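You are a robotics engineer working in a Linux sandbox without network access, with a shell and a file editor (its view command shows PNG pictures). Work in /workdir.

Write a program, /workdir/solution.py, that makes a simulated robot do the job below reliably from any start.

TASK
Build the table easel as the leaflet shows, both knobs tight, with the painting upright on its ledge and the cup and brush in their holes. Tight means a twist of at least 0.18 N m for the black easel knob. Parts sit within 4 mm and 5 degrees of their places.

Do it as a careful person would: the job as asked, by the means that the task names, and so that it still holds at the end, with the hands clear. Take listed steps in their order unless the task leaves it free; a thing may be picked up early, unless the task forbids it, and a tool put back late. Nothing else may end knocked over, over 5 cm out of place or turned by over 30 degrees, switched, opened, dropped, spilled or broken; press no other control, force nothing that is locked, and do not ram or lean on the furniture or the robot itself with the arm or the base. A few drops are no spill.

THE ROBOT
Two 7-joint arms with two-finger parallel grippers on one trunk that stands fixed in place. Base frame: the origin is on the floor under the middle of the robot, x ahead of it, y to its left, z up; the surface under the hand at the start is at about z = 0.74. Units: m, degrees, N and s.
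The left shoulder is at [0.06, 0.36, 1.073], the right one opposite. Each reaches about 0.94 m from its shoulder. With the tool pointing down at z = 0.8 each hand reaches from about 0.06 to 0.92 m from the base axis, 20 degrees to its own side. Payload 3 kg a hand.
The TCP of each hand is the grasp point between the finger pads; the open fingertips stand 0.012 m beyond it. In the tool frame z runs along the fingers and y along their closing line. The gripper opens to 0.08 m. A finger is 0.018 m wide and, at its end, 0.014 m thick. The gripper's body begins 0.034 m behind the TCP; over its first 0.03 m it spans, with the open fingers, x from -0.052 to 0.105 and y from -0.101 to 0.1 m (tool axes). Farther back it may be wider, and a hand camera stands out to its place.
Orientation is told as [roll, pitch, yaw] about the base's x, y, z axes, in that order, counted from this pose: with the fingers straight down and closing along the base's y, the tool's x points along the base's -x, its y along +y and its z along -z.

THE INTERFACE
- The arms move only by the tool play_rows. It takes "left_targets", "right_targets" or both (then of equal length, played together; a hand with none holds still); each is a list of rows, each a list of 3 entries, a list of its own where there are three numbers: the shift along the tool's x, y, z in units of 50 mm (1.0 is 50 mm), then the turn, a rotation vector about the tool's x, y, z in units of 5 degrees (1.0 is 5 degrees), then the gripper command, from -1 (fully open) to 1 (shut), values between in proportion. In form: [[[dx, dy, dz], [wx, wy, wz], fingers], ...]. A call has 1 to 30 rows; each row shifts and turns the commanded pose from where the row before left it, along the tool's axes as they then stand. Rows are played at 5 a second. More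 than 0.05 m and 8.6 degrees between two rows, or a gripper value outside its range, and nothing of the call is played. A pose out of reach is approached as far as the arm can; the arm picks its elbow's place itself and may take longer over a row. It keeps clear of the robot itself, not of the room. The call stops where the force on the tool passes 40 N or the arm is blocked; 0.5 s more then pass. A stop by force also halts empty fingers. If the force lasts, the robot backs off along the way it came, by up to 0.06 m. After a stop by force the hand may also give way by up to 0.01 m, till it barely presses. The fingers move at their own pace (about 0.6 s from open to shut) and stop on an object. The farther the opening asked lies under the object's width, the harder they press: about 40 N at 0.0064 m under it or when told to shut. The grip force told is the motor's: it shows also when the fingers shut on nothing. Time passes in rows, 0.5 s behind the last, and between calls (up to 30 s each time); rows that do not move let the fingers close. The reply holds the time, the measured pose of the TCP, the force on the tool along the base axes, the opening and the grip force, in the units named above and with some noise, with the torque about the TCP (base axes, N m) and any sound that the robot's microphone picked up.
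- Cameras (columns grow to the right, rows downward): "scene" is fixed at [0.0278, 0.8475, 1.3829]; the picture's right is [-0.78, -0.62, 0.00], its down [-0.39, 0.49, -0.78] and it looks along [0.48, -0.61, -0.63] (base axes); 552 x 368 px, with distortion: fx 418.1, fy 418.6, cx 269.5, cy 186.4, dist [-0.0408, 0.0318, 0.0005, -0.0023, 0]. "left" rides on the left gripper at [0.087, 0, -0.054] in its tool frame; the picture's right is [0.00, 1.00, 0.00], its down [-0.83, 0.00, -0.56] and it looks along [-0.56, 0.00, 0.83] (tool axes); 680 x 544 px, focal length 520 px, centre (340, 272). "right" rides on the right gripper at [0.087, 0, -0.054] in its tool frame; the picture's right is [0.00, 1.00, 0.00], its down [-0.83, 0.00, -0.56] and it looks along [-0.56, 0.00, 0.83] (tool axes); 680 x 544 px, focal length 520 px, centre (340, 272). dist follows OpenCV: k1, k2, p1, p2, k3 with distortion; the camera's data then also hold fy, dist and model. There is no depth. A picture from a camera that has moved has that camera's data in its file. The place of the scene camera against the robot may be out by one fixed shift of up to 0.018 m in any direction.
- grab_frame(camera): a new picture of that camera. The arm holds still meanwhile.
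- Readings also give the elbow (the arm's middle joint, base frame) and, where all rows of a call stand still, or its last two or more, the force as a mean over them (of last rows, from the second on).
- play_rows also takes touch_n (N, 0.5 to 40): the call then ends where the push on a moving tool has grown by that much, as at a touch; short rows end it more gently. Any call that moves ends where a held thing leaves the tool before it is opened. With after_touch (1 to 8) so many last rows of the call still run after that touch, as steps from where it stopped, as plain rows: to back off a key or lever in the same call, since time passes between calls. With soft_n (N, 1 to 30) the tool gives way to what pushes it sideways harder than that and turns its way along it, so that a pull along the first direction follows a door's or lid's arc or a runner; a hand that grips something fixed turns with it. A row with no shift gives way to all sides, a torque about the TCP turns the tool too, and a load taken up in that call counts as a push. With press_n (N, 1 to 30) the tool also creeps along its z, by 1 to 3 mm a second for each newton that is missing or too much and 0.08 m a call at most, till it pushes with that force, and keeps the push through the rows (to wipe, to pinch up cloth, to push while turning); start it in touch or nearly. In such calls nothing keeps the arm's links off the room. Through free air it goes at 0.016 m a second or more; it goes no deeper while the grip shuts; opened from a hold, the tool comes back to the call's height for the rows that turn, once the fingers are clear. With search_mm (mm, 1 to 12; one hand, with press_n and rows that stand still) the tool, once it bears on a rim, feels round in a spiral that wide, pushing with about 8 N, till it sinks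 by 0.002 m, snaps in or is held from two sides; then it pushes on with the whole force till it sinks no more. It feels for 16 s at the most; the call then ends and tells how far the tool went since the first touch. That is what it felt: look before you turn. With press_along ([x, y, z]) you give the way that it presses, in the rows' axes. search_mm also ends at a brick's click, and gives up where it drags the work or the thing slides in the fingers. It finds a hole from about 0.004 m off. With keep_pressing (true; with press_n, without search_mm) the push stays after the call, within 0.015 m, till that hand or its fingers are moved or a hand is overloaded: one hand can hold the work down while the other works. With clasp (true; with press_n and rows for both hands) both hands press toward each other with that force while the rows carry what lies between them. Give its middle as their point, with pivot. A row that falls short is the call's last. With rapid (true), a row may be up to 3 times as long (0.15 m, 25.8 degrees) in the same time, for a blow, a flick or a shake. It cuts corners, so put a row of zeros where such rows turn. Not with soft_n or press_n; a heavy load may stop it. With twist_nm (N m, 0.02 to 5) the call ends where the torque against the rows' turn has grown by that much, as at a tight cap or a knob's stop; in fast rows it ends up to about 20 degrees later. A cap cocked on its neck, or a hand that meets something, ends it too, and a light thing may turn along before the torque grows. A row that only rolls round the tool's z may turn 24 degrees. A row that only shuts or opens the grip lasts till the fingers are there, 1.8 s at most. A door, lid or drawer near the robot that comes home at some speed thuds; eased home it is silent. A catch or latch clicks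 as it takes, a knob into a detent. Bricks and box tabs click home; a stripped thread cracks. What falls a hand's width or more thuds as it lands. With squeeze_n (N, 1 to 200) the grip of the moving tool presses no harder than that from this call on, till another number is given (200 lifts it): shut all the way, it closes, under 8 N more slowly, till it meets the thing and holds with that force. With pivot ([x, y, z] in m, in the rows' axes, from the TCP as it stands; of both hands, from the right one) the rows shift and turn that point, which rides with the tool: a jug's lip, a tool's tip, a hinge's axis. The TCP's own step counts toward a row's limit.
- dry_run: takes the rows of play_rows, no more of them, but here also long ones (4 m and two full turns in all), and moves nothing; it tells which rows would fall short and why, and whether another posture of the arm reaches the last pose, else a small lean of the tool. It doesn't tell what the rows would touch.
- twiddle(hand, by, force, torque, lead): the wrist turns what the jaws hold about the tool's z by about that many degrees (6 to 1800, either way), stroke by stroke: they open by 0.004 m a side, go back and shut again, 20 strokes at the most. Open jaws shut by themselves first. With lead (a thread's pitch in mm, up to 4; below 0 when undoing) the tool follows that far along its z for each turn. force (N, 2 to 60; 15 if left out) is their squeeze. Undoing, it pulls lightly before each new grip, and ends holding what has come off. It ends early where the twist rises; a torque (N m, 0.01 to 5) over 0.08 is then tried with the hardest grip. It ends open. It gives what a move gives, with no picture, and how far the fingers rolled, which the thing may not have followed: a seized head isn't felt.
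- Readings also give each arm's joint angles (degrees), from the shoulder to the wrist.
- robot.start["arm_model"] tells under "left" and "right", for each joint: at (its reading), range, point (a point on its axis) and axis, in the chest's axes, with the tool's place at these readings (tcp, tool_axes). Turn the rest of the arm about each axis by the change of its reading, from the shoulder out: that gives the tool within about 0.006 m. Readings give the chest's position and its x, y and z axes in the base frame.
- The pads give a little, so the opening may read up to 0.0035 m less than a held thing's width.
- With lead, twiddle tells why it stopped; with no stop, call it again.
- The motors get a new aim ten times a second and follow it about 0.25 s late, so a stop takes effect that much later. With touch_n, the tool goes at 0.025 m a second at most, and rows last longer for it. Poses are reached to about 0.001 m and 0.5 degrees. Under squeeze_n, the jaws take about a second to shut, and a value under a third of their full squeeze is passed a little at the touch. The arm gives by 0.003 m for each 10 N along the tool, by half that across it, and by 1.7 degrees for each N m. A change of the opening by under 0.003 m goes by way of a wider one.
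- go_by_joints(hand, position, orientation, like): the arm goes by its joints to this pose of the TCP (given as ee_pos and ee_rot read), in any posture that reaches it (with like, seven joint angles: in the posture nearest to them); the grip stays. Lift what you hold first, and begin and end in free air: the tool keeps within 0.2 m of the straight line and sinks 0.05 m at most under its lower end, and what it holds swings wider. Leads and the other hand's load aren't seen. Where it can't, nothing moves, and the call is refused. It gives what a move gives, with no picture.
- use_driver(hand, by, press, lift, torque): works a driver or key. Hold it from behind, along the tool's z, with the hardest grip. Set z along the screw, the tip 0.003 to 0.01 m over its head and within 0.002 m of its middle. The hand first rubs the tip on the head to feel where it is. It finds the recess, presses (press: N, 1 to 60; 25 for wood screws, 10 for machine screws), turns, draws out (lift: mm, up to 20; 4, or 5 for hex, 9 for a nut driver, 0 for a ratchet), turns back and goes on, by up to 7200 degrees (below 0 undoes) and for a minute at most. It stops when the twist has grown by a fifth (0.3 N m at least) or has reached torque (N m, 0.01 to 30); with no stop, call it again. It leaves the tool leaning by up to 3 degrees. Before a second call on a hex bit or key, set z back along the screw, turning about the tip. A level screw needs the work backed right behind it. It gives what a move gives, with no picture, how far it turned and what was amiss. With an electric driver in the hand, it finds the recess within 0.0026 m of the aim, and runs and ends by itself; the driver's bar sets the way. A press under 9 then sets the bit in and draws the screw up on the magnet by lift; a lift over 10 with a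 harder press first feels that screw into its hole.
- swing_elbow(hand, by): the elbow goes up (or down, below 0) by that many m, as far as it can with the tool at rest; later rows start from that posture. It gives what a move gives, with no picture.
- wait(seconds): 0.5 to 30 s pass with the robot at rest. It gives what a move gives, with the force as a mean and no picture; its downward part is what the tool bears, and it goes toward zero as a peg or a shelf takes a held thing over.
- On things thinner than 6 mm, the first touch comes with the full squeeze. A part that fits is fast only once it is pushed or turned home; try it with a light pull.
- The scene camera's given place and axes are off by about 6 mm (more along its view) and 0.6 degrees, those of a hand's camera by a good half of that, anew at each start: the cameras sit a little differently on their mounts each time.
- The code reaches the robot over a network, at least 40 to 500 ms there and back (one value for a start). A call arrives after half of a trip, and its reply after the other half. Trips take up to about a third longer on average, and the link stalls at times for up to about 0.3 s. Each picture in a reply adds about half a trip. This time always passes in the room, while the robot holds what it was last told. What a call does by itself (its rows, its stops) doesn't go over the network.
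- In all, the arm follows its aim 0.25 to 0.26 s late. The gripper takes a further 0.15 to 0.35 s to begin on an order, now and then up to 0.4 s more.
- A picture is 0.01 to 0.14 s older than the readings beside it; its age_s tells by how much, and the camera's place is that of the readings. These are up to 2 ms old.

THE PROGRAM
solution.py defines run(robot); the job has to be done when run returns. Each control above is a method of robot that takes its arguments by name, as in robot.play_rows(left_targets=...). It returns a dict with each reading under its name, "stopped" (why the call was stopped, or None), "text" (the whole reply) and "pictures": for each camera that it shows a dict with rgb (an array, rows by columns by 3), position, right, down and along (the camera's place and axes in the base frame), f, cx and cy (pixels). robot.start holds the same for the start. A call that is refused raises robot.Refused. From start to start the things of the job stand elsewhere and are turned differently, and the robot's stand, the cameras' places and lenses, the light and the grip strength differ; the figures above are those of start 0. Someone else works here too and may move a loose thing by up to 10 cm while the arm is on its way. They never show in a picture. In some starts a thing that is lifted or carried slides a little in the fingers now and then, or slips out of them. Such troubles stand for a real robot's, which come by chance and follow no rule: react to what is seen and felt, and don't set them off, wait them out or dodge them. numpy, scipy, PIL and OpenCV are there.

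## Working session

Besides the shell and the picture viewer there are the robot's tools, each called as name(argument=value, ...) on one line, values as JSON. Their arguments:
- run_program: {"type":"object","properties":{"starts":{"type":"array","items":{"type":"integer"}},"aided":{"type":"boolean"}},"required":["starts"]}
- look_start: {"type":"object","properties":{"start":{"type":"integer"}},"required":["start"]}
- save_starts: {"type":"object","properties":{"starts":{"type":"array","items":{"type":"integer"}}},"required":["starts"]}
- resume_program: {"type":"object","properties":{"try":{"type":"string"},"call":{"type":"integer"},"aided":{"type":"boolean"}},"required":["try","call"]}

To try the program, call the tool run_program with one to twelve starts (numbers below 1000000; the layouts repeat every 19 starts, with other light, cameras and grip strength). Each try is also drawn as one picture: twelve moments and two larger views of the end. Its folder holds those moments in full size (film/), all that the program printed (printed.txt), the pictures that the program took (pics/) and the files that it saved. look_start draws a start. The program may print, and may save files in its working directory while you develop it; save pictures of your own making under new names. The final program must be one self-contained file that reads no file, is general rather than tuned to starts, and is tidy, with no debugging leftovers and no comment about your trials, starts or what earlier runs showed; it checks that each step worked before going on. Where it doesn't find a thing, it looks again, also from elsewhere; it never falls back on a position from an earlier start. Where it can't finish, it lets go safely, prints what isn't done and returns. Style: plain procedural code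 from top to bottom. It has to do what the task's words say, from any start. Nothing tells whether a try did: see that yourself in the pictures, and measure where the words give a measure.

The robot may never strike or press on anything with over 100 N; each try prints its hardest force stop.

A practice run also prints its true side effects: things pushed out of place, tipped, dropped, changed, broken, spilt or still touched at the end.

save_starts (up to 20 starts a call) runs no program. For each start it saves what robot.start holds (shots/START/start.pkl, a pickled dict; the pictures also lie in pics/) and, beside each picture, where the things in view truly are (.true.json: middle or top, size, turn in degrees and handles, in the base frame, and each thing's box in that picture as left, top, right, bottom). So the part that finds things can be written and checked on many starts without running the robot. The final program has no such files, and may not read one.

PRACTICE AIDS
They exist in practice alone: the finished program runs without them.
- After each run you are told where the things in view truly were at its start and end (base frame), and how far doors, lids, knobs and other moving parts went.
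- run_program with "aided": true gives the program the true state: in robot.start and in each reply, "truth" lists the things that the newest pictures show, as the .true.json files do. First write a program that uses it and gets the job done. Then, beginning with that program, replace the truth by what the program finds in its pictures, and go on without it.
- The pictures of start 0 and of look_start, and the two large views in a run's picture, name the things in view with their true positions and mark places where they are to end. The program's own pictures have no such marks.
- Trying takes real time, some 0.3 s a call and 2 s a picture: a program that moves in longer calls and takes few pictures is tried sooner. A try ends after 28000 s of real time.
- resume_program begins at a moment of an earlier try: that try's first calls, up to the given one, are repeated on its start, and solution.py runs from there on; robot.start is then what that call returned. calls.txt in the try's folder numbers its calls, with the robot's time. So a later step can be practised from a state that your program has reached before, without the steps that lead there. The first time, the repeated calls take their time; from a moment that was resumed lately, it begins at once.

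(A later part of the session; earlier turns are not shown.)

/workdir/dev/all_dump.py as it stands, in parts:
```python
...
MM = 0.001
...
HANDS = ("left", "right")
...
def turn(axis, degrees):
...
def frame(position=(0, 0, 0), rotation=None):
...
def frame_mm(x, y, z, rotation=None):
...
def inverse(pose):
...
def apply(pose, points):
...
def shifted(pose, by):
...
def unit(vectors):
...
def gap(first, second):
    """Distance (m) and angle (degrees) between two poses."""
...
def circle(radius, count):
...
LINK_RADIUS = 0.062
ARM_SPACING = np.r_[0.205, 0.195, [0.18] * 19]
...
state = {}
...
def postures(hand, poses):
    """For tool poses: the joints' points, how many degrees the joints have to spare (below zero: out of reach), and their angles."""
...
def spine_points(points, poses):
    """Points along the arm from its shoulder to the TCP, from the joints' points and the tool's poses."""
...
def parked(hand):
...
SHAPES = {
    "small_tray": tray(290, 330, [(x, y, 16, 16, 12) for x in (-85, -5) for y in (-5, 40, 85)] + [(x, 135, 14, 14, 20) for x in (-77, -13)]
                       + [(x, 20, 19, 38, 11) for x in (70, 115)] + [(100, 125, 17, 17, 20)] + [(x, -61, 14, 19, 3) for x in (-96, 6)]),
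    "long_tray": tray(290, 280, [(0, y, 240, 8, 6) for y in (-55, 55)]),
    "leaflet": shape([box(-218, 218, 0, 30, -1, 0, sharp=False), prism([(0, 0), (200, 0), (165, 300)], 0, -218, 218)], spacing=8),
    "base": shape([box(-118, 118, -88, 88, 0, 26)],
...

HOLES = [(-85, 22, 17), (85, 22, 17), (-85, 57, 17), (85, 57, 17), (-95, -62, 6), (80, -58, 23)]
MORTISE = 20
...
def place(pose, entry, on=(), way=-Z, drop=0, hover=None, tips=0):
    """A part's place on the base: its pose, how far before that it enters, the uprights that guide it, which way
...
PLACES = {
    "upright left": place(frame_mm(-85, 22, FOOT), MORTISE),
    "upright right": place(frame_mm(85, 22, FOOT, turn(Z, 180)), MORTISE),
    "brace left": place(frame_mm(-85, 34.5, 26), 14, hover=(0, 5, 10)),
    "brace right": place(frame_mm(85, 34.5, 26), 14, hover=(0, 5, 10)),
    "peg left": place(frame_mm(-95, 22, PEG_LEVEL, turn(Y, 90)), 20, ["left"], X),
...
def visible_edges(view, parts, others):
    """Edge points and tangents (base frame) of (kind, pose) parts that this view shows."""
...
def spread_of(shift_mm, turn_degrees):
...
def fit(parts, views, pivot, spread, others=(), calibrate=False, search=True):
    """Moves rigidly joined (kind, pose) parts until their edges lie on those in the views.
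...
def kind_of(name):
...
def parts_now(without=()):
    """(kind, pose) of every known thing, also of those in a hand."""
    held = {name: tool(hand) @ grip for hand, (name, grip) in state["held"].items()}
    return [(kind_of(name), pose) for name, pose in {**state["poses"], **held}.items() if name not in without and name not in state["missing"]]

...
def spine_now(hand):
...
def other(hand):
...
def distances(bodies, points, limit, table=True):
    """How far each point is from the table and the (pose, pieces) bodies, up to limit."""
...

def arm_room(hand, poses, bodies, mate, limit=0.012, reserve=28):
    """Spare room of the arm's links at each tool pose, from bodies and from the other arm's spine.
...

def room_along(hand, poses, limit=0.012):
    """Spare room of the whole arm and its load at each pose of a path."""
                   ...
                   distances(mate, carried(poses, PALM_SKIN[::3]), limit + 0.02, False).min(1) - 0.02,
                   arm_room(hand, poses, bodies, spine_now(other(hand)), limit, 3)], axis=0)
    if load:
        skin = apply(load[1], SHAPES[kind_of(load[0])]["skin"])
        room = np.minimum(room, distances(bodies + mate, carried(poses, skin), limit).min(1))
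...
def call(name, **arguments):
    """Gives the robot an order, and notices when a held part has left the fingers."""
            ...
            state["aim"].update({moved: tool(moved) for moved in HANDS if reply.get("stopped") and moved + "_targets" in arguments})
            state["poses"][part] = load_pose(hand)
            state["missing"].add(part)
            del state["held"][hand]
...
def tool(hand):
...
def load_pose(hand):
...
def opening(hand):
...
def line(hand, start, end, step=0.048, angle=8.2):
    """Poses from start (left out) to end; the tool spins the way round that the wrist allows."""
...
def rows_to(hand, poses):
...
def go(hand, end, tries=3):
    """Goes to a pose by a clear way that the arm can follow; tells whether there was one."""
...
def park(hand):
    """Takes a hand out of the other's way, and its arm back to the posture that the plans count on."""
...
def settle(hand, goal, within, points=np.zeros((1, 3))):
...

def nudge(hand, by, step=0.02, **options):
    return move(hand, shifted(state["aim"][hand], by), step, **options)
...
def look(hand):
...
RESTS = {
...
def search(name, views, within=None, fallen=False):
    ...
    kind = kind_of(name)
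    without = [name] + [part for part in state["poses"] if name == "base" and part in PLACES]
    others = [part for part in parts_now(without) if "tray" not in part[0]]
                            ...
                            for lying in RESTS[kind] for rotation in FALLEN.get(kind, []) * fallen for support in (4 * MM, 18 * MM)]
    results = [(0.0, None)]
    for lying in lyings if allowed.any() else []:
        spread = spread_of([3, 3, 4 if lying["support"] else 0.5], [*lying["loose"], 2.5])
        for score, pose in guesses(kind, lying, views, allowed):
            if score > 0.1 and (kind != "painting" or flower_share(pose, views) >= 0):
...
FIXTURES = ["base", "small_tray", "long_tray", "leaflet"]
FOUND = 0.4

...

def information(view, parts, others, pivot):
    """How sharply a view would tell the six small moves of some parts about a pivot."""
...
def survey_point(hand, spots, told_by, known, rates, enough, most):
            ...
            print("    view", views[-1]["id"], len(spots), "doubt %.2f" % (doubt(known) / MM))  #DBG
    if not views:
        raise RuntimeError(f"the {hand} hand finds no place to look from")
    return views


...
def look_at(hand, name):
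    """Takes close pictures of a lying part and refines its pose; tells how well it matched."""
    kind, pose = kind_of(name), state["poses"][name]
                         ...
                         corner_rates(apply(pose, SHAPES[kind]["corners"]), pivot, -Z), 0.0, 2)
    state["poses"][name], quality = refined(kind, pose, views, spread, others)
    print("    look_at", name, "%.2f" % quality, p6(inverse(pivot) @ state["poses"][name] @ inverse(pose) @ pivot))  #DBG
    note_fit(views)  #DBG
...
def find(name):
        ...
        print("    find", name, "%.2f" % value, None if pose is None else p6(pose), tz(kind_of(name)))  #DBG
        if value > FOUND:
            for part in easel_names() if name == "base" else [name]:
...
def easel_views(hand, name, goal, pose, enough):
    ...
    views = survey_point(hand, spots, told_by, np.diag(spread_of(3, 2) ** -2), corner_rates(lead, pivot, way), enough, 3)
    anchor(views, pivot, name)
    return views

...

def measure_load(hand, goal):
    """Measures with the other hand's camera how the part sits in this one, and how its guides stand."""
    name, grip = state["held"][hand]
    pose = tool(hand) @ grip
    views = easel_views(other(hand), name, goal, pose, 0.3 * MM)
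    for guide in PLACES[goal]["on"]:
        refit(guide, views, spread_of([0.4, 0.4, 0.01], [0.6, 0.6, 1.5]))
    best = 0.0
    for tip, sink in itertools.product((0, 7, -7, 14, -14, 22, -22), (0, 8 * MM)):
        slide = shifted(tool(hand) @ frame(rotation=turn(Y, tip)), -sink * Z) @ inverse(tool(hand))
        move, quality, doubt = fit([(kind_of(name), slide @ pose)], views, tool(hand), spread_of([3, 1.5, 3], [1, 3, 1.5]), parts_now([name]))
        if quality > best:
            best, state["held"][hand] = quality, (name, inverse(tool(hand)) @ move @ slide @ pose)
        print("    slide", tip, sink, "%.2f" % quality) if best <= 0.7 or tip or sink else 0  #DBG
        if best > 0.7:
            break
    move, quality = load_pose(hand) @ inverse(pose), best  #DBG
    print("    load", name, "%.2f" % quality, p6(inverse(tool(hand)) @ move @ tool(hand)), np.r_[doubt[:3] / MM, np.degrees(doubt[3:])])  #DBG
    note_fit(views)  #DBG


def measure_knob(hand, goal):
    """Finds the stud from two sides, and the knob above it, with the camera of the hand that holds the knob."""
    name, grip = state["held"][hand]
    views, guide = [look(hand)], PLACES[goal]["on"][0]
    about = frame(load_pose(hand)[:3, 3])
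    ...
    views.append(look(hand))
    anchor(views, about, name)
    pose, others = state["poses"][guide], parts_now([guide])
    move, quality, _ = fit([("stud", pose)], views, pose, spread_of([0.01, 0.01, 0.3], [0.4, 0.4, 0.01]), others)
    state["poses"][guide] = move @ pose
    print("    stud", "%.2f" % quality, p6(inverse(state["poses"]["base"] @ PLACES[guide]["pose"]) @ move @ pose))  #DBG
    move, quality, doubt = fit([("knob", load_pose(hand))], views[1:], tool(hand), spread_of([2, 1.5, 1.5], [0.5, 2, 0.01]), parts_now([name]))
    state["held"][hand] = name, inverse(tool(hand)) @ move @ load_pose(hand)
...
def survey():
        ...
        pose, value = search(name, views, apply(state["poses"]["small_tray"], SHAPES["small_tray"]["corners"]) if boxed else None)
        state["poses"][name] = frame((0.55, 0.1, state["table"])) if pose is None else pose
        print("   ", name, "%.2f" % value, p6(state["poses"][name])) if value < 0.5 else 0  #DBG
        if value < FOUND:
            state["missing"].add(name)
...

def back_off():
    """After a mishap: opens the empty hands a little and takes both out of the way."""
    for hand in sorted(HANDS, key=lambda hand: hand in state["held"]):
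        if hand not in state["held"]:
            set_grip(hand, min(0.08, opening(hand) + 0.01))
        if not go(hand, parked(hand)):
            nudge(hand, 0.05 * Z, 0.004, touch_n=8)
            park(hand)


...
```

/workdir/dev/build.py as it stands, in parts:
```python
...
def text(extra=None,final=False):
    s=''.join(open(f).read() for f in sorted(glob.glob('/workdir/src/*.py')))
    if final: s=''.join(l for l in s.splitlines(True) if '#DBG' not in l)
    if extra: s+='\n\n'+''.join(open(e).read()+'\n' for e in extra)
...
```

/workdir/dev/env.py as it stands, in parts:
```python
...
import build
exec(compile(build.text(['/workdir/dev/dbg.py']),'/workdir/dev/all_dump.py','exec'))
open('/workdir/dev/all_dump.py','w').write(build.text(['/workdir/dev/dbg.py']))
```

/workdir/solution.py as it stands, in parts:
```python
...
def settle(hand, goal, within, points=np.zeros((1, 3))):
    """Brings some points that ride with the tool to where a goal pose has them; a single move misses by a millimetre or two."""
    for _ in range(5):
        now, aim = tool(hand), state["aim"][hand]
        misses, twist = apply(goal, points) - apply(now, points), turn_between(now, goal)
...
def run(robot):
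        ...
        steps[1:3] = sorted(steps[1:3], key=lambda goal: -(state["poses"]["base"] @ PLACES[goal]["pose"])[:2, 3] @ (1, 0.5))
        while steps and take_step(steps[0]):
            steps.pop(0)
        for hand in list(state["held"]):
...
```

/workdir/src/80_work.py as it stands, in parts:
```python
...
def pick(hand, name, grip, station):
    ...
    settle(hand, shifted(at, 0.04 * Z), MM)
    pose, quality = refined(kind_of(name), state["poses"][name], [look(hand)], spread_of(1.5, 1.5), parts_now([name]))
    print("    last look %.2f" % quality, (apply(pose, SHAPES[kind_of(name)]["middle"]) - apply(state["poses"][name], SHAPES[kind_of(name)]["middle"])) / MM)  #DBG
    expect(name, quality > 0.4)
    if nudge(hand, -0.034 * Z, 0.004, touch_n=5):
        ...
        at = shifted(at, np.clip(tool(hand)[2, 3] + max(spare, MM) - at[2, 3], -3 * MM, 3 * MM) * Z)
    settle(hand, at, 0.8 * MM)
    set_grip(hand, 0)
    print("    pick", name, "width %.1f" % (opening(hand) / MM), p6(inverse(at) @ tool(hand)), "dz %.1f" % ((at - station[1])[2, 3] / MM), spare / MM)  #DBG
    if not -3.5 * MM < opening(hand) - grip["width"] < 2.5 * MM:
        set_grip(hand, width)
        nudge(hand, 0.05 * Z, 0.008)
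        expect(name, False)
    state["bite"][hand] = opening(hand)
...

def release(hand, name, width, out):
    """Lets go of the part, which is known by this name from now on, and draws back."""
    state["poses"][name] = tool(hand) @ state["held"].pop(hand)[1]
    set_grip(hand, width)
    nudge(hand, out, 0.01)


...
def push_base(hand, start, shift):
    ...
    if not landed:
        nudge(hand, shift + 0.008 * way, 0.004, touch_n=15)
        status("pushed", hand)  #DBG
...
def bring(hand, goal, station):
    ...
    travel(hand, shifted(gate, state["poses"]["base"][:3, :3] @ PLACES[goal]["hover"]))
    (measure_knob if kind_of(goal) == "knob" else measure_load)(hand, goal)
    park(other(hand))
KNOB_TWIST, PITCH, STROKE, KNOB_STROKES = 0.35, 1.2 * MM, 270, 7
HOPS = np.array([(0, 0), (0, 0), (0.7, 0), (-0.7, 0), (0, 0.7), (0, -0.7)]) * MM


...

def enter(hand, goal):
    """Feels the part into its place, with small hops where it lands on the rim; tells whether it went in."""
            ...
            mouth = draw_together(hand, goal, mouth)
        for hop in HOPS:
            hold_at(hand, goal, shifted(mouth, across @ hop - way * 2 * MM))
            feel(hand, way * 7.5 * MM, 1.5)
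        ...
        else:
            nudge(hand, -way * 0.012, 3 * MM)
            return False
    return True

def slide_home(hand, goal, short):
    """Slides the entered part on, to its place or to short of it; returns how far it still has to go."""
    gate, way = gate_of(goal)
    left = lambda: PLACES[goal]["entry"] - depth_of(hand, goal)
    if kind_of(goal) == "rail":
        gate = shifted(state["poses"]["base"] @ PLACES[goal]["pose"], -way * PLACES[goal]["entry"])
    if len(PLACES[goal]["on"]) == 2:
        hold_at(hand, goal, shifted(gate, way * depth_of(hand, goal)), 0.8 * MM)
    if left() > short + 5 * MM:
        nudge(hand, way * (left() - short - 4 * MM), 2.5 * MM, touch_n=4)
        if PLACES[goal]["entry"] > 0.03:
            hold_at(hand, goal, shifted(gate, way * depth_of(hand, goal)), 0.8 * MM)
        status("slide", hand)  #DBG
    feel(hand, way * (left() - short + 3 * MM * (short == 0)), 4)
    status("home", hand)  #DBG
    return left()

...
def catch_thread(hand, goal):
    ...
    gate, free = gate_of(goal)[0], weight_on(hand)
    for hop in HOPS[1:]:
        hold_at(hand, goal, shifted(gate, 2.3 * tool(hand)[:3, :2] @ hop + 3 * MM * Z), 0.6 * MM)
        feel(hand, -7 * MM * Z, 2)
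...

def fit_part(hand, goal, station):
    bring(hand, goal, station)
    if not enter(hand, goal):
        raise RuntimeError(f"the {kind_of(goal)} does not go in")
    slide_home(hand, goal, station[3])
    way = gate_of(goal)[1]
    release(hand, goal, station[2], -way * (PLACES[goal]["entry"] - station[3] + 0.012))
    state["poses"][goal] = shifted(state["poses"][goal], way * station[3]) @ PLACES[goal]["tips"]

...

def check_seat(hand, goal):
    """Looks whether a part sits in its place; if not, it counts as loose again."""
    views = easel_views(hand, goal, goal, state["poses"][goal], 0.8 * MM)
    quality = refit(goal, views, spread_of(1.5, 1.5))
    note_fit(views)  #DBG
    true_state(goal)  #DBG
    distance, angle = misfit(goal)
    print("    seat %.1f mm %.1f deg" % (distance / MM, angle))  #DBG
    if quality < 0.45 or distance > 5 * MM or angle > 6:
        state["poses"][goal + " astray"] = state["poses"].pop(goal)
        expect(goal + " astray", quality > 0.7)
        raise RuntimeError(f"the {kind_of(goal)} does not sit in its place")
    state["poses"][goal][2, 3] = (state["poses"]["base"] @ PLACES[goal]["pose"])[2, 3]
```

```bash
cd /workdir/dev; export OMP_NUM_THREADS=1 OPENBLAS_NUM_THREADS=1; cat > /tmp/t1.py <<'EOF'
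import sys; sys.path.insert(0,'/workdir/dev')
from env import *
for d in sorted(glob.glob('/workdir/runs/041_start*')):
    i=int(d.split('start')[1]); P={}
    for l in open(d+'/survey.txt'):
        n,v=l.split('['); v=np.array(v.strip(' ]\n').split(),float); P[n.strip()]=frame(v[:3]*MM,Rotation.from_euler('xyz',v[3:],degrees=True).as_matrix())
    T=inverse(P['small_tray'])
    t=[t for t in truth_of(i) if t[0]=='painting']
    print(i,p6(T@P['painting']),apply(T,t[0][1])*1000 if t else None, p6(T@P['brush'])[:3], p6(P['small_tray'])[[2,5]])
EOF
python3 /tmp/t1.py
```

```text
0 [-45.39 135.29   5.54  -0.    -0.19   0.29] [-44.6  134.48  79.71] [ 99.49 125.07   5.19] [741.1  -89.93]
1 [-44.21 135.54   4.99  -0.05  -0.42  -0.12] [-45.61 134.91  80.11] [ 99.86 125.18   5.36] [740.49 -89.99]
10 [-44.54 135.98   1.01   0.53  -0.16  -0.19] [-43.67 135.96  80.92] [ 99.9  124.77   5.89] [739.94 -89.78]
13 [-45.4  134.93   5.9    0.06  -0.18   0.01] [-46.12 135.93  80.43] [ 99.54 125.     5.6 ] [740.63 -90.12]
15 [-45.34 134.78   6.57  -0.1   -0.06   0.1 ] [-44.41 135.03  79.84] [ 99.36 125.03   5.02] [741.06 -89.95]
16 [-45.21 133.17   7.49   0.12   0.2    2.49] [-45.65 134.49  80.83] [ 99.99 125.01   5.94] [740.18 -85.06]
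17 [-44.92 135.05   0.1    0.05  -0.13   0.28] [-43.74 134.96  79.83] [ 99.36 125.26   4.74] [741.31 -89.99]
2 [-45.11 132.92   0.68   0.25  -0.17   2.3 ] [-45.05 134.5   80.7 ] [ 99.8  124.66   5.85] [740.3  -90.04]
3 [-44.98 133.06   3.33   0.07  -0.08   2.21] [-45.29 136.16  81.05] [ 99.53 124.81   6.1 ] [740.19 -87.73]
5 [-45.14 135.34   6.02   0.18   0.21   0.  ] [-45.13 134.43  80.21] [ 99.95 125.13   5.01] [740.92 -90.  ]
7 [-45.57 134.78   6.41  -0.1   -0.     0.09] [-43.98 134.65  80.34] [ 99.02 125.17   5.61] [740.69 -89.93]
8 [-45.52 135.31   6.62   0.15   0.02  -0.07] [-46.68 136.09  81.03] [ 99.3  125.27   6.1 ] [740.18 -90.01]
```

```bash
cd /workdir/dev; cp -r ../src /workdir/src_c6; cat > /tmp/e1.py <<'EOF'
import sys; sys.path.insert(0,'/workdir/dev')
from ed import *
# ---- missing things stay obstacles
sub('35','''    return [(kind_of(name), pose) for name, pose in {**state["poses"], **held}.items() if name not in without and name not in state["missing"]]''',
 '''    return [(kind_of(name), pose) for name, pose in {**state["poses"], **held}.items() if name not in without]''')
sub('35','"""(kind, pose) of every known thing, also of those in a hand."""','"""(kind, pose) of every known thing, also of those in a hand; a missing one counts where it was last seen."""')
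sub('50','''    without = [name] + [part for part in state["poses"] if name == "base" and part in PLACES]''','''    without = [name, *state["missing"]] + [part for part in state["poses"] if name == "base" and part in PLACES]''')
sub('50','''    results = [(0.0, None)]
''','''    results = [(0.0, None)]
    holder = [(0.5, state["poses"]["small_tray"] @ PAINTING_HOLDER @ frame(rotation=turn(Z, angle))) for angle in (0, 180) if kind == "painting"]
''')
sub('50','for score, pose in guesses(kind, lying, views, allowed):','for score, pose in guesses(kind, lying, views, allowed) + holder * (lying is lyings[0]):')
sub('20','''HOLES = [''','''PAINTING_HOLDER = frame_mm(-45, 135, 6)
HOLES = [''')
sub('40','''            state["poses"][part] = load_pose(hand)
''','''            state["poses"][part] = shifted(load_pose(hand), -Z)
''')
sub('90','frame((0.55, 0.1, state["table"])) if pose is None','frame((0.55, 0.1, 0)) if pose is None')
sub('70','FOUND = 0.4','FOUND = {kind: 0.3 if kind == "leaflet" else 0.4 for kind in RESTS}')
sub('70','if value > FOUND:','if value > FOUND[kind_of(name)]:')
sub('90','if value < FOUND:','if value < FOUND[kind_of(name)]:')
# ---- arm spacing: more slack on the way than in the plan
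redef('35','arm_room','''def arm_room(hand, poses, bodies, mate, limit=0.012, passing=False):
    """Spare room of the arm's links at each tool pose, from bodies, from the other arm's spine and from the joints' limits.

    Less is asked for in passing than where the hand has to work.
    """
    reserve, slack = (3, 0.02) if passing else (28, 0)
    points, spare, _ = postures(hand, poses)
    spine = spine_points(points, poses)
    room = distances(bodies, spine[:, 5:17], limit + LINK_RADIUS).min(1) - LINK_RADIUS
    apart = (np.linalg.norm(spine[:, 5:, None] - mate, axis=-1) - ARM_SPACING).min((1, 2)) + slack
    return np.min([room, 0.014 * (spare / reserve - 1 / 7), apart / 3], axis=0)''')
sub('35','spine_now(other(hand)), limit, 3)','spine_now(other(hand)), limit, True)')
# ---- press
sub('40','''def nudge(hand''','''def press(hand, poses, way, force, **options):
    """Plays poses while the tool keeps pushing along a way."""
    along = state["aim"][hand][:3, :3].T @ way
    call("play_rows", **{hand + "_targets": rows_to(hand, poses)}, press_n=force, press_along=along.tolist(), **options)
    state["aim"][hand] = tool(hand)


def nudge(hand''')
# ---- views
sub('70','''    if not views:
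        raise RuntimeError(f"the {hand} hand finds no place to look from")
    return views''','''    return views''')
sub('70','''def information(view''','''def shown(parts, views, others):
    """How many edge points of some parts the views show."""
    return sum(len(visible_edges(view, parts, others)[0]) for view in views)


def information(view''')
sub('70','''    state["poses"][name], quality = refined(kind, pose, views, spread, others)
    print("    look_at"''','''    if not views:
        return
    state["poses"][name], quality = refined(kind, pose, views, spread, others)
    print("    look_at"''')
sub('70','"""Takes close pictures of a lying part and refines its pose; tells how well it matched."""','"""Takes close pictures of a lying part and refines its pose."""')
sub('70','''    anchor(views, pivot, name)
    return views''','''    if views:
        anchor(views, pivot, name)
    return views''')
redef('70','measure_load','''def measure_load(hand, goal):
    """Measures with the other hand's camera, or else with its own, how the part sits in a hand and how its guides stand."""
    name, grip = state["held"][hand]
    pose, kind = tool(hand) @ grip, kind_of(name)
    views = easel_views(other(hand), name, goal, pose, 0.3 * MM)
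    if not views:
        views = [look(hand)]
        print("    own view", shown(parts_named(easel_names()), views, parts_now(easel_names())), shown([(kind, pose)], views, parts_now([name])))  #DBG
        if shown(parts_named(easel_names()), views, parts_now(easel_names())) < 60:
            return
        anchor(views, frame(apply(pose, lead_points(goal)).mean(0)), name)
    for guide in PLACES[goal]["on"]:
        refit(guide, views, spread_of([0.4, 0.4, 0.01], [0.6, 0.6, 1.5]))
    best, spread = 0.0, spread_of([3, 1.5, 3], [0.4, 3, 0.4] if kind in ("brace", "peg", "cup") else [1, 3, 1.5])
    for tip, sink in itertools.product((0, 7, -7, 14, -14, 22, -22), (0, 8 * MM)):
        slide = shifted(tool(hand) @ frame(rotation=turn(Y, tip)), -sink * Z) @ inverse(tool(hand))
        move, quality, doubt = fit([(kind, slide @ pose)], views, tool(hand), spread, parts_now([name]))
        if quality > best + 0.1 * (best > 0):
            best, state["held"][hand] = quality, (name, inverse(tool(hand)) @ move @ slide @ pose)
        print("    slide", tip, sink, "%.2f" % quality) if best <= 0.7 or tip or sink else 0  #DBG
        if best > 0.7:
            break
    move, quality = load_pose(hand) @ inverse(pose), best  #DBG
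    print("    load", name, "%.2f" % quality, p6(inverse(tool(hand)) @ move @ tool(hand)), np.r_[doubt[:3] / MM, np.degrees(doubt[3:])])  #DBG
    note_fit(views)  #DBG''')
sub('70','''    anchor(views, about, name)
    pose, others = state["poses"][guide], parts_now([guide])
    move, quality, _ = fit([("stud", pose)], views, pose, spread_of([0.01, 0.01, 0.3], [0.4, 0.4, 0.01]), others)
''','''    pose, others = state["poses"][guide], parts_now([guide])
    move, quality, _ = fit([("stud", pose)], views, pose, spread_of([0.01, 0.01, 1], [0.7, 0.7, 0.01]), others)
    expect("base", quality > 0.3)
''')
sub('70','''views[1:], tool(hand), spread_of([2, 1.5, 1.5], [0.5, 2, 0.01])''','''views[1:], tool(hand), spread_of([2, 1, 1.5], [0.5, 2, 0.01])''')
# ---- pick
sub('80','''    pose, quality = refined(kind_of(name), state["poses"][name], [look(hand)], spread_of(1.5, 1.5), parts_now([name]))
''','''    views, others = [look(hand)], parts_now([name])
    pose, quality = refined(kind_of(name), state["poses"][name], views, spread_of(1.5, 1.5), others)
''')
sub('80','expect(name, quality > 0.4)','expect(name, quality > 0.4 or shown(parts_named([name]), views, others) < 50)')
sub('80','''    settle(hand, at, 0.8 * MM)
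    set_grip(hand, 0)
    print("    pick", name, "width %.1f" % (opening(hand) / MM), p6(inverse(at) @ tool(hand)), "dz %.1f" % ((at - station[1])[2, 3] / MM), spare / MM)  #DBG
    if not -3.5 * MM < opening(hand) - grip["width"] < 2.5 * MM:
        set_grip(hand, width)
        nudge(hand, 0.05 * Z, 0.008)
''','''    for rise in (0, 1.3 * MM, 2.6 * MM):
        settle(hand, shifted(at, rise * Z), 0.8 * MM)
        set_grip(hand, 0)
        print("    pick", name, "width %.1f" % (opening(hand) / MM), p6(inverse(at) @ tool(hand)), "dz %.1f" % ((at - station[1])[2, 3] / MM), spare / MM)  #DBG
        if opening(hand) < grip["width"] + 2.5 * MM:
            break
        set_grip(hand, width)
    if not -3.5 * MM < opening(hand) - grip["width"] < 2.5 * MM:
        set_grip(hand, width)
        nudge(hand, 0.05 * Z, 0.008)
''')
redef('80','release','''def release(hand, name, width, out):
    """Lets the part, which is known by this name from now on, settle between the fingers; then opens them and draws back."""
    state["poses"][name] = tool(hand) @ state["held"].pop(hand)[1]
    set_grip(hand, min(width, opening(hand) + 4.5 * MM))
    set_grip(hand, width)
    nudge(hand, out, 0.01)''')
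sub('80','touch_n=15)','touch_n=28)')
# ---- entering
sub('80','''HOPS = np.array([(0, 0), (0, 0), (0.7, 0), (-0.7, 0), (0, 0.7), (0, -0.7)]) * MM
''','''HEXAGON = circle(1, 6)[[0, 3, 1, 4, 2, 5]]
HOPS = np.vstack([(0, 0), 1.2 * HEXAGON[:, ::-1], 2.2 * HEXAGON]) * MM
# The ways (degrees, in the base's axes) in which a part may lean to find its hole, and how far (mm) it starts from the hole's edge.
LEANS = {"upright": (list(itertools.product((7, -7), repeat=2)), 5), "brace": ([(8, 6), (-8, 6)], 3.5),
         "brush": (circle(10, 8), 3), "cup": (circle(6, 8), 4)}
''')
sub('80','''def enter(hand, goal):''','''def push_home(hand, goal):
    """Pushes a part on with a yielding hand, harder each time; tells whether it has reached its place."""
    for force in (5, 5, 8, 11):
        before = depth_of(hand, goal)
        press(hand, [state["aim"][hand]] * 10, gate_of(goal)[1], force, soft_n=2)
        status("pushed %d" % force, hand)  #DBG
        left = PLACES[goal]["entry"] - depth_of(hand, goal)
        if left < MM or depth_of(hand, goal) < before + MM and not 3.5 * MM < left < PLACES[goal]["entry"] - 4 * MM:
            break
    return left < 3.5 * MM


def lean_in(hand, goal):
    """Leans the part, slides its lowest corner into the corner of the hole and stands it up; tells whether it went home."""
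    (leans, inset), base, grip = LEANS[kind_of(goal)], state["poses"]["base"][:3, :3], state["held"][hand][1]
    gate, lead, options = nearest_spin(goal, gate_of(goal)[0], load_pose(hand)), lead_points(goal), []
    for lean in [base @ (*lean, 0) for lean in leans]:
        corner = lead[(apply(gate, lead) @ lean).argmax()]
        about, slide = frame(apply(gate, corner)), unit(lean) * inset * MM
        start = shifted(about @ frame(rotation=turn(np.cross(Z, lean), 1)) @ inverse(about) @ gate, 2 * MM * Z - slide) @ inverse(grip)
        room = room_along(hand, [shifted(start, by) for by in (0 * Z, 2 * slide - 0.008 * Z)], loaded=False).min()
        options.append((room - 0.002 * tilt_cost(start), start, corner, slide))
    options.sort(key=lambda option: -option[0])
    print("    leans", *["%.1f" % (option[0] / MM) for option in options])  #DBG
    for _, start, corner, slide in ([option for k, option in enumerate(options) if k == 0 or option[0] > 0] * 3)[:3]:
        move(hand, shifted(start, 0.005 * Z - slide * (kind_of(goal) == "brace") * -0.5), 0.01, 3)
        settle(hand, start, 0.8 * MM, apply(grip, corner[None]))
        feel(hand, -0.008 * Z, 1.5)
        status("touch", hand)  #DBG
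        press(hand, line(hand, state["aim"][hand], shifted(state["aim"][hand], 2 * slide), 0.8 * MM), -Z, 2)
        upright = shifted(gate, apply(load_pose(hand), corner) - apply(gate, corner)) @ inverse(grip)
        press(hand, line(hand, state["aim"][hand], upright, 2 * MM, 1.5), -Z, 2, soft_n=2)
        status("stood", hand)  #DBG
        if push_home(hand, goal):
            return True
        nudge(hand, Z * (depth_of(hand, goal) + 0.008), 3 * MM)
    return False


def hop_in(hand, goal):''')
sub('80','shifted(start, 0.005 * Z - slide * (kind_of(goal) == "brace") * -0.5)','shifted(start, 0.005 * Z + slide / 2)')
sub('35','def room_along(hand, poses, limit=0.012):','def room_along(hand, poses, limit=0.012, loaded=True):')
sub('35','''    if load:
''','''    if load and loaded:
''')
redef('80','slide_home','''def slide_home(hand, goal, short):
    """Slides the entered part on, to its place or to short of it; tells whether it got there or may be left to drop."""
    gate, way = gate_of(goal)
    left = lambda: PLACES[goal]["entry"] - depth_of(hand, goal)
    if kind_of(goal) == "rail":
        gate = shifted(state["poses"]["base"] @ PLACES[goal]["pose"], -way * PLACES[goal]["entry"])
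    for _ in range(3):
        if len(PLACES[goal]["on"]) == 2:
            hold_at(hand, goal, shifted(gate, way * depth_of(hand, goal)), 0.8 * MM)
        if left() > short + 6 * MM:
            nudge(hand, way * (left() - short - 4 * MM), 2.5 * MM, touch_n=4)
            status("slide", hand)  #DBG
        elif not feel(hand, way * (left() - short + 3 * MM * (short == 0)), 4) or left() < short + 2.5 * MM:
            break
    status("home", hand)  #DBG
    return left() < short + 2.5 * MM or PLACES[goal]["drop"] > 0 or push_home(hand, goal)''')
sub('80','''    for hop in HOPS[1:]:
        hold_at(hand, goal, shifted(gate, 2.3 * tool(hand)[:3, :2] @ hop + 3 * MM * Z), 0.6 * MM)''','''    for hop in HOPS:
        hold_at(hand, goal, shifted(gate, 1.5 * tool(hand)[:3, :2] @ hop[::-1] + 3 * MM * Z), 0.6 * MM)''')
redef('80','fit_part','''def fit_part(hand, goal, station):
    bring(hand, goal, station)
    way = gate_of(goal)[1]
    if not (lean_in(hand, goal) if kind_of(goal) in LEANS else hop_in(hand, goal) and slide_home(hand, goal, station[3])):
        nudge(hand, -way * max(0, depth_of(hand, goal) + 0.01), 3 * MM)
        raise RuntimeError(f"the {kind_of(goal)} does not go in")
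    release(hand, goal, station[2], -way * (depth_of(hand, goal) + 0.012))
    state["poses"][goal] = state["poses"][goal] @ PLACES[goal]["tips"]''')
sub('80','''            nudge(hand, -way * 0.012, 3 * MM)
            return False''','''            return False''')
redef('80','misfit','''def misfit(goal, pose):
    """How far (m) and by what angle (degrees) a pose is off a part's place."""
    wanted, middle = nearest_spin(goal, state["poses"]["base"] @ PLACES[goal]["pose"] @ PLACES[goal]["tips"], pose), SHAPES[kind_of(goal)]["middle"]
    return np.linalg.norm(apply(pose, middle) - apply(wanted, middle)), gap(pose, wanted)[1]''')
redef('80','check_seat','''def check_seat(hand, goal):
    """Looks whether a part sits in its place, in doubt with both hands' cameras; if not, it counts as loose again."""
    kind, way = kind_of(goal), gate_of(goal)[1]
    seat = nearest_spin(goal, guide_moves(goal)[0] @ PLACES[goal]["pose"] @ PLACES[goal]["tips"], state["poses"][goal])
    seat = seat if len(PLACES[goal]["on"]) == 1 else nearest_spin(goal, state["poses"]["base"] @ PLACES[goal]["pose"] @ PLACES[goal]["tips"], seat)
    short = (seat - state["poses"][goal])[:3, 3] @ way
    starts = [seat, shifted(state["poses"][goal], way * short)] + [shifted(state["poses"][goal], way * part) for part in np.arange(0, short - 0.003, 0.006)]
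    state["poses"][goal], views, quality = starts[1], [], 0.0
    spread = spread_of([1.5, 1.5, 0.5], 0.5) if kind == "knob" else spread_of(1.5, 1.5)
    for eye in (hand, other(hand)):
        park(other(eye))
        views += easel_views(eye, goal, goal, seat, 0.8 * MM)
        if views:
            fits = [(fit([(kind, start)], views, start, spread, parts_now([goal])), start) for start in starts]
            (move, quality, _), start = max(fits, key=lambda found: found[0][1] + 0.1 * (misfit(goal, found[0][0] @ found[1])[0] < 5 * MM))
            state["poses"][goal] = move @ start
            distance, angle = misfit(goal, move @ start)
            note_fit(views)  #DBG
            true_state(goal)  #DBG
            print("    seat %.1f mm %.1f deg" % (distance / MM, angle), *["%.2f" % found[0][1] for found in fits], p6(inverse(seat) @ move @ start))  #DBG
            if quality > 0.5 and distance < 5 * MM and angle < 6:
                break
    else:
        if views:
            state["poses"][goal + " astray"] = state["poses"].pop(goal)
            expect(goal + " astray", quality > 0.7)
            raise RuntimeError(f"the {kind} does not sit in its place")
    state["poses"][goal][2, 3] = seat[2, 3]''')
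redef('90','back_off','''def back_off():
    """After a mishap: opens the empty hands a little and takes both out of the way."""
    for hand in set(HANDS) - set(state["held"]):
        set_grip(hand, min(0.08, opening(hand) + 0.01))
    for hand in sorted(HANDS, key=lambda hand: hand in state["held"]) * 2:
        if gap(parked(hand), state["aim"][hand])[0] > 0.01 and not go(hand, parked(hand)):
            nudge(hand, 0.04 * Z, 0.004, touch_n=8)
    for hand in HANDS:
        park(hand)''')
EOF
python3 /tmp/e1.py && python3 -c "from env import *" && sed -n '/^def slide_home/,/^def weight_on/p' ../src/80_work.py
```

```text
def slide_home(hand, goal, short):
    """Slides the entered part on, to its place or to short of it; tells whether it got there or may be left to drop."""
    gate, way = gate_of(goal)
    left = lambda: PLACES[goal]["entry"] - depth_of(hand, goal)
    if kind_of(goal) == "rail":
        gate = shifted(state["poses"]["base"] @ PLACES[goal]["pose"], -way * PLACES[goal]["entry"])
    for _ in range(3):
        if len(PLACES[goal]["on"]) == 2:
            hold_at(hand, goal, shifted(gate, way * depth_of(hand, goal)), 0.8 * MM)
        if left() > short + 6 * MM:
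            nudge(hand, way * (left() - short - 4 * MM), 2.5 * MM, touch_n=4)
            status("slide", hand)  #DBG
        elif not feel(hand, way * (left() - short + 3 * MM * (short == 0)), 4) or left() < short + 2.5 * MM:
            break
    status("home", hand)  #DBG
    return left() < short + 2.5 * MM or PLACES[goal]["drop"] > 0 or push_home(hand, goal)


def weight_on(hand):
```

```bash
cd /workdir/dev; cat > /tmp/e2.py <<'EOF'
import sys; sys.path.insert(0,'/workdir/dev')
from ed import *
redef('80','misfit','''def seat_of(goal, near):
    """Where a part belongs as the easel stands, turned like a pose near it."""
    moves, place = guide_moves(goal), PLACES[goal]
    return nearest_spin(goal, (moves[0] if len(moves) == 1 else state["poses"]["base"]) @ place["pose"] @ place["tips"], near)


def misfit(goal, pose):
    """How far (m) and by what angle (degrees) a pose is off a part's seat."""
    seat, middle = seat_of(goal, pose), SHAPES[kind_of(goal)]["middle"]
    return np.linalg.norm(apply(pose, middle) - apply(seat, middle)), gap(pose, seat)[1]''')
sub('80','''    kind, way = kind_of(goal), gate_of(goal)[1]
    seat = nearest_spin(goal, guide_moves(goal)[0] @ PLACES[goal]["pose"] @ PLACES[goal]["tips"], state["poses"][goal])
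    seat = seat if len(PLACES[goal]["on"]) == 1 else nearest_spin(goal, state["poses"]["base"] @ PLACES[goal]["pose"] @ PLACES[goal]["tips"], seat)
''','''    kind, way, seat = kind_of(goal), gate_of(goal)[1], seat_of(goal, state["poses"][goal])
''')
sub('70','''    expect("base", quality > 0.3)
''','''    if quality < 0.3:
        anchor(views, about, name)
        raise RuntimeError("the stud is not where it was")
''')
sub('90','for _ in range(5):\n        try:','for _ in range(7):\n        try:')
sub('90','''        while steps and take_step(steps[0]):
''','''        skipped = []  #DBG
        while steps and (take_step(steps[0]) or kind_of(steps[0]) in ("brace", "slat", "knob", "painting", "brush", "cup") and not dev_skip(steps[0], skipped)):  #DBG
            steps.pop(0)  #DBG
        steps = steps + skipped  #DBG
        while steps and not DBG and take_step(steps[0]):  #FIN
''')
sub('90','while steps and not DBG and take_step(steps[0]):  #FIN','while steps and take_step(steps[0]):  #FINAL')
sub('/workdir/dev/build.py',"""    if final: s=''.join(l for l in s.splitlines(True) if '#DBG' not in l)""","""    if final: s=''.join(l for l in s.splitlines(True) if '#DBG' not in l).replace('  #FINAL','')
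    else: s=re.sub(r'while (.*):  #FINAL','while False:',s)""")
open('/workdir/dev/dbg.py','a').write('''def dev_skip(goal,skipped):
    print('GAVE UP',goal); skipped.append(goal); DBG['troubles']=[]
    for hand in list(state['held']): set_aside(hand)
    back_off()
''')
EOF
python3 /tmp/e2.py; export OMP_NUM_THREADS=1 OPENBLAS_NUM_THREADS=1; cat > /tmp/t2.py <<'EOF'
import sys; sys.path.insert(0,'/workdir/dev')
from env import *
print(HOPS/MM)
EOF
python3 /tmp/t2.py; python3 t_sv.py 041_start10 painting; python3 t_sv.py 041_start2 painting; cd ..; python3 dev/build.py dev/x_a.py dev/x_q.py; python3 -m pyflakes solution.py | grep -v -E "redefinition|imported but" | head; cat dev/x_q.py
```

```text
[[ 0.    0.  ]
 [ 0.    1.2 ]
 [ 0.   -1.2 ]
 [ 1.04  0.6 ]
 [-1.04 -0.6 ]
 [ 1.04 -0.6 ]
 [-1.04  0.6 ]
 [ 2.2   0.  ]
 [-2.2   0.  ]
 [ 1.1   1.91]
 [-1.1  -1.91]
 [-1.1   1.91]
 [ 1.1  -1.91]]
import 1.331208324 94
base 0.64;     mounts [-1.61  0.18  0.71  0.16 -0.02 -0.07] [-3.23  1.47  0.64  0.13  0.27 -0.22] [387.95  32.93 740.    -0.     0.   -85.31]
small_tray 0.67; long_tray 0.71; leaflet 0.52; ledge 0.80; rail 0.79; upright 1 0.83; upright 2 0.81; slat 1 0.76; slat 2 0.76; slat 3 0.73;     painting 0.42 0.58 [ 619.07 -210.87  740.58    1.68   -0.83  -90.12]
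    painting 0.38 0.49 [ 620.59 -221.1   745.19    0.87    0.64  -86.73]
    painting 0.29 0.44 [ 618.99 -177.21  744.71   -0.23    0.08  -89.94]
    painting 0.5 0.88 [ 619.08 -212.89  744.65   -0.23    0.06  -89.92]
painting 0.63; brace 1 0.74; brace 2 0.74; peg 1 0.90; peg 2 0.82; brush 0.84; cup 0.81; knob 1 0.85; knob 2 0.83; search 15.081172591 229
    mounts [ 0.88 -1.43  1.73  0.05 -0.1  -0.07] [-2.76  3.98 -0.2   0.42  0.33 -0.17] [388.6   31.95 740.    -0.    -0.01 -85.35]
end 19.244009375 229 18.892077922821045
import 1.23152176 94
base 0.67;     mounts [-0.76 -1.86 -4.51  0.01  0.03  0.17] [ 0.95  2.91  1.5   0.26 -0.   -0.1 ] [450.49 136.75 740.    -0.     0.    -5.34]
small_tray 0.66; long_tray 0.75; leaflet 0.44; ledge 0.82; rail 0.86; upright 1 0.82; upright 2 0.85; slat 1 0.74; slat 2 0.76; slat 3 0.76;     painting 0.38 0.69 [ 567.28 -113.82  742.33    0.13   -0.01  -87.38]
    painting 0.3 0.48 [555.86 -92.32 746.12  -0.03  -0.38 -90.08]
    painting 0.29 0.29 [ 575.79 -143.43  741.7     0.26   -0.07 -119.3 ]
    painting 0.5 0.84 [ 568.88 -113.81  746.12   -0.15    0.03  -89.68]
painting 0.60; brace 1 0.80; brace 2 0.77; peg 1 0.90; peg 2 0.84; brush 0.81; cup 0.82; knob 1 0.89; knob 2 0.80; search 15.125808072 229
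    mounts [-0.38 -2.4  -4.93  0.15  0.06  0.22] [ 1.7   5.04  1.78  0.58  0.02 -0.  ] [452.33 136.18 740.    -0.     0.    -5.39]
end 19.473456952 229 19.246723651885986
quiet()
python3.13: No module named pyflakes
```

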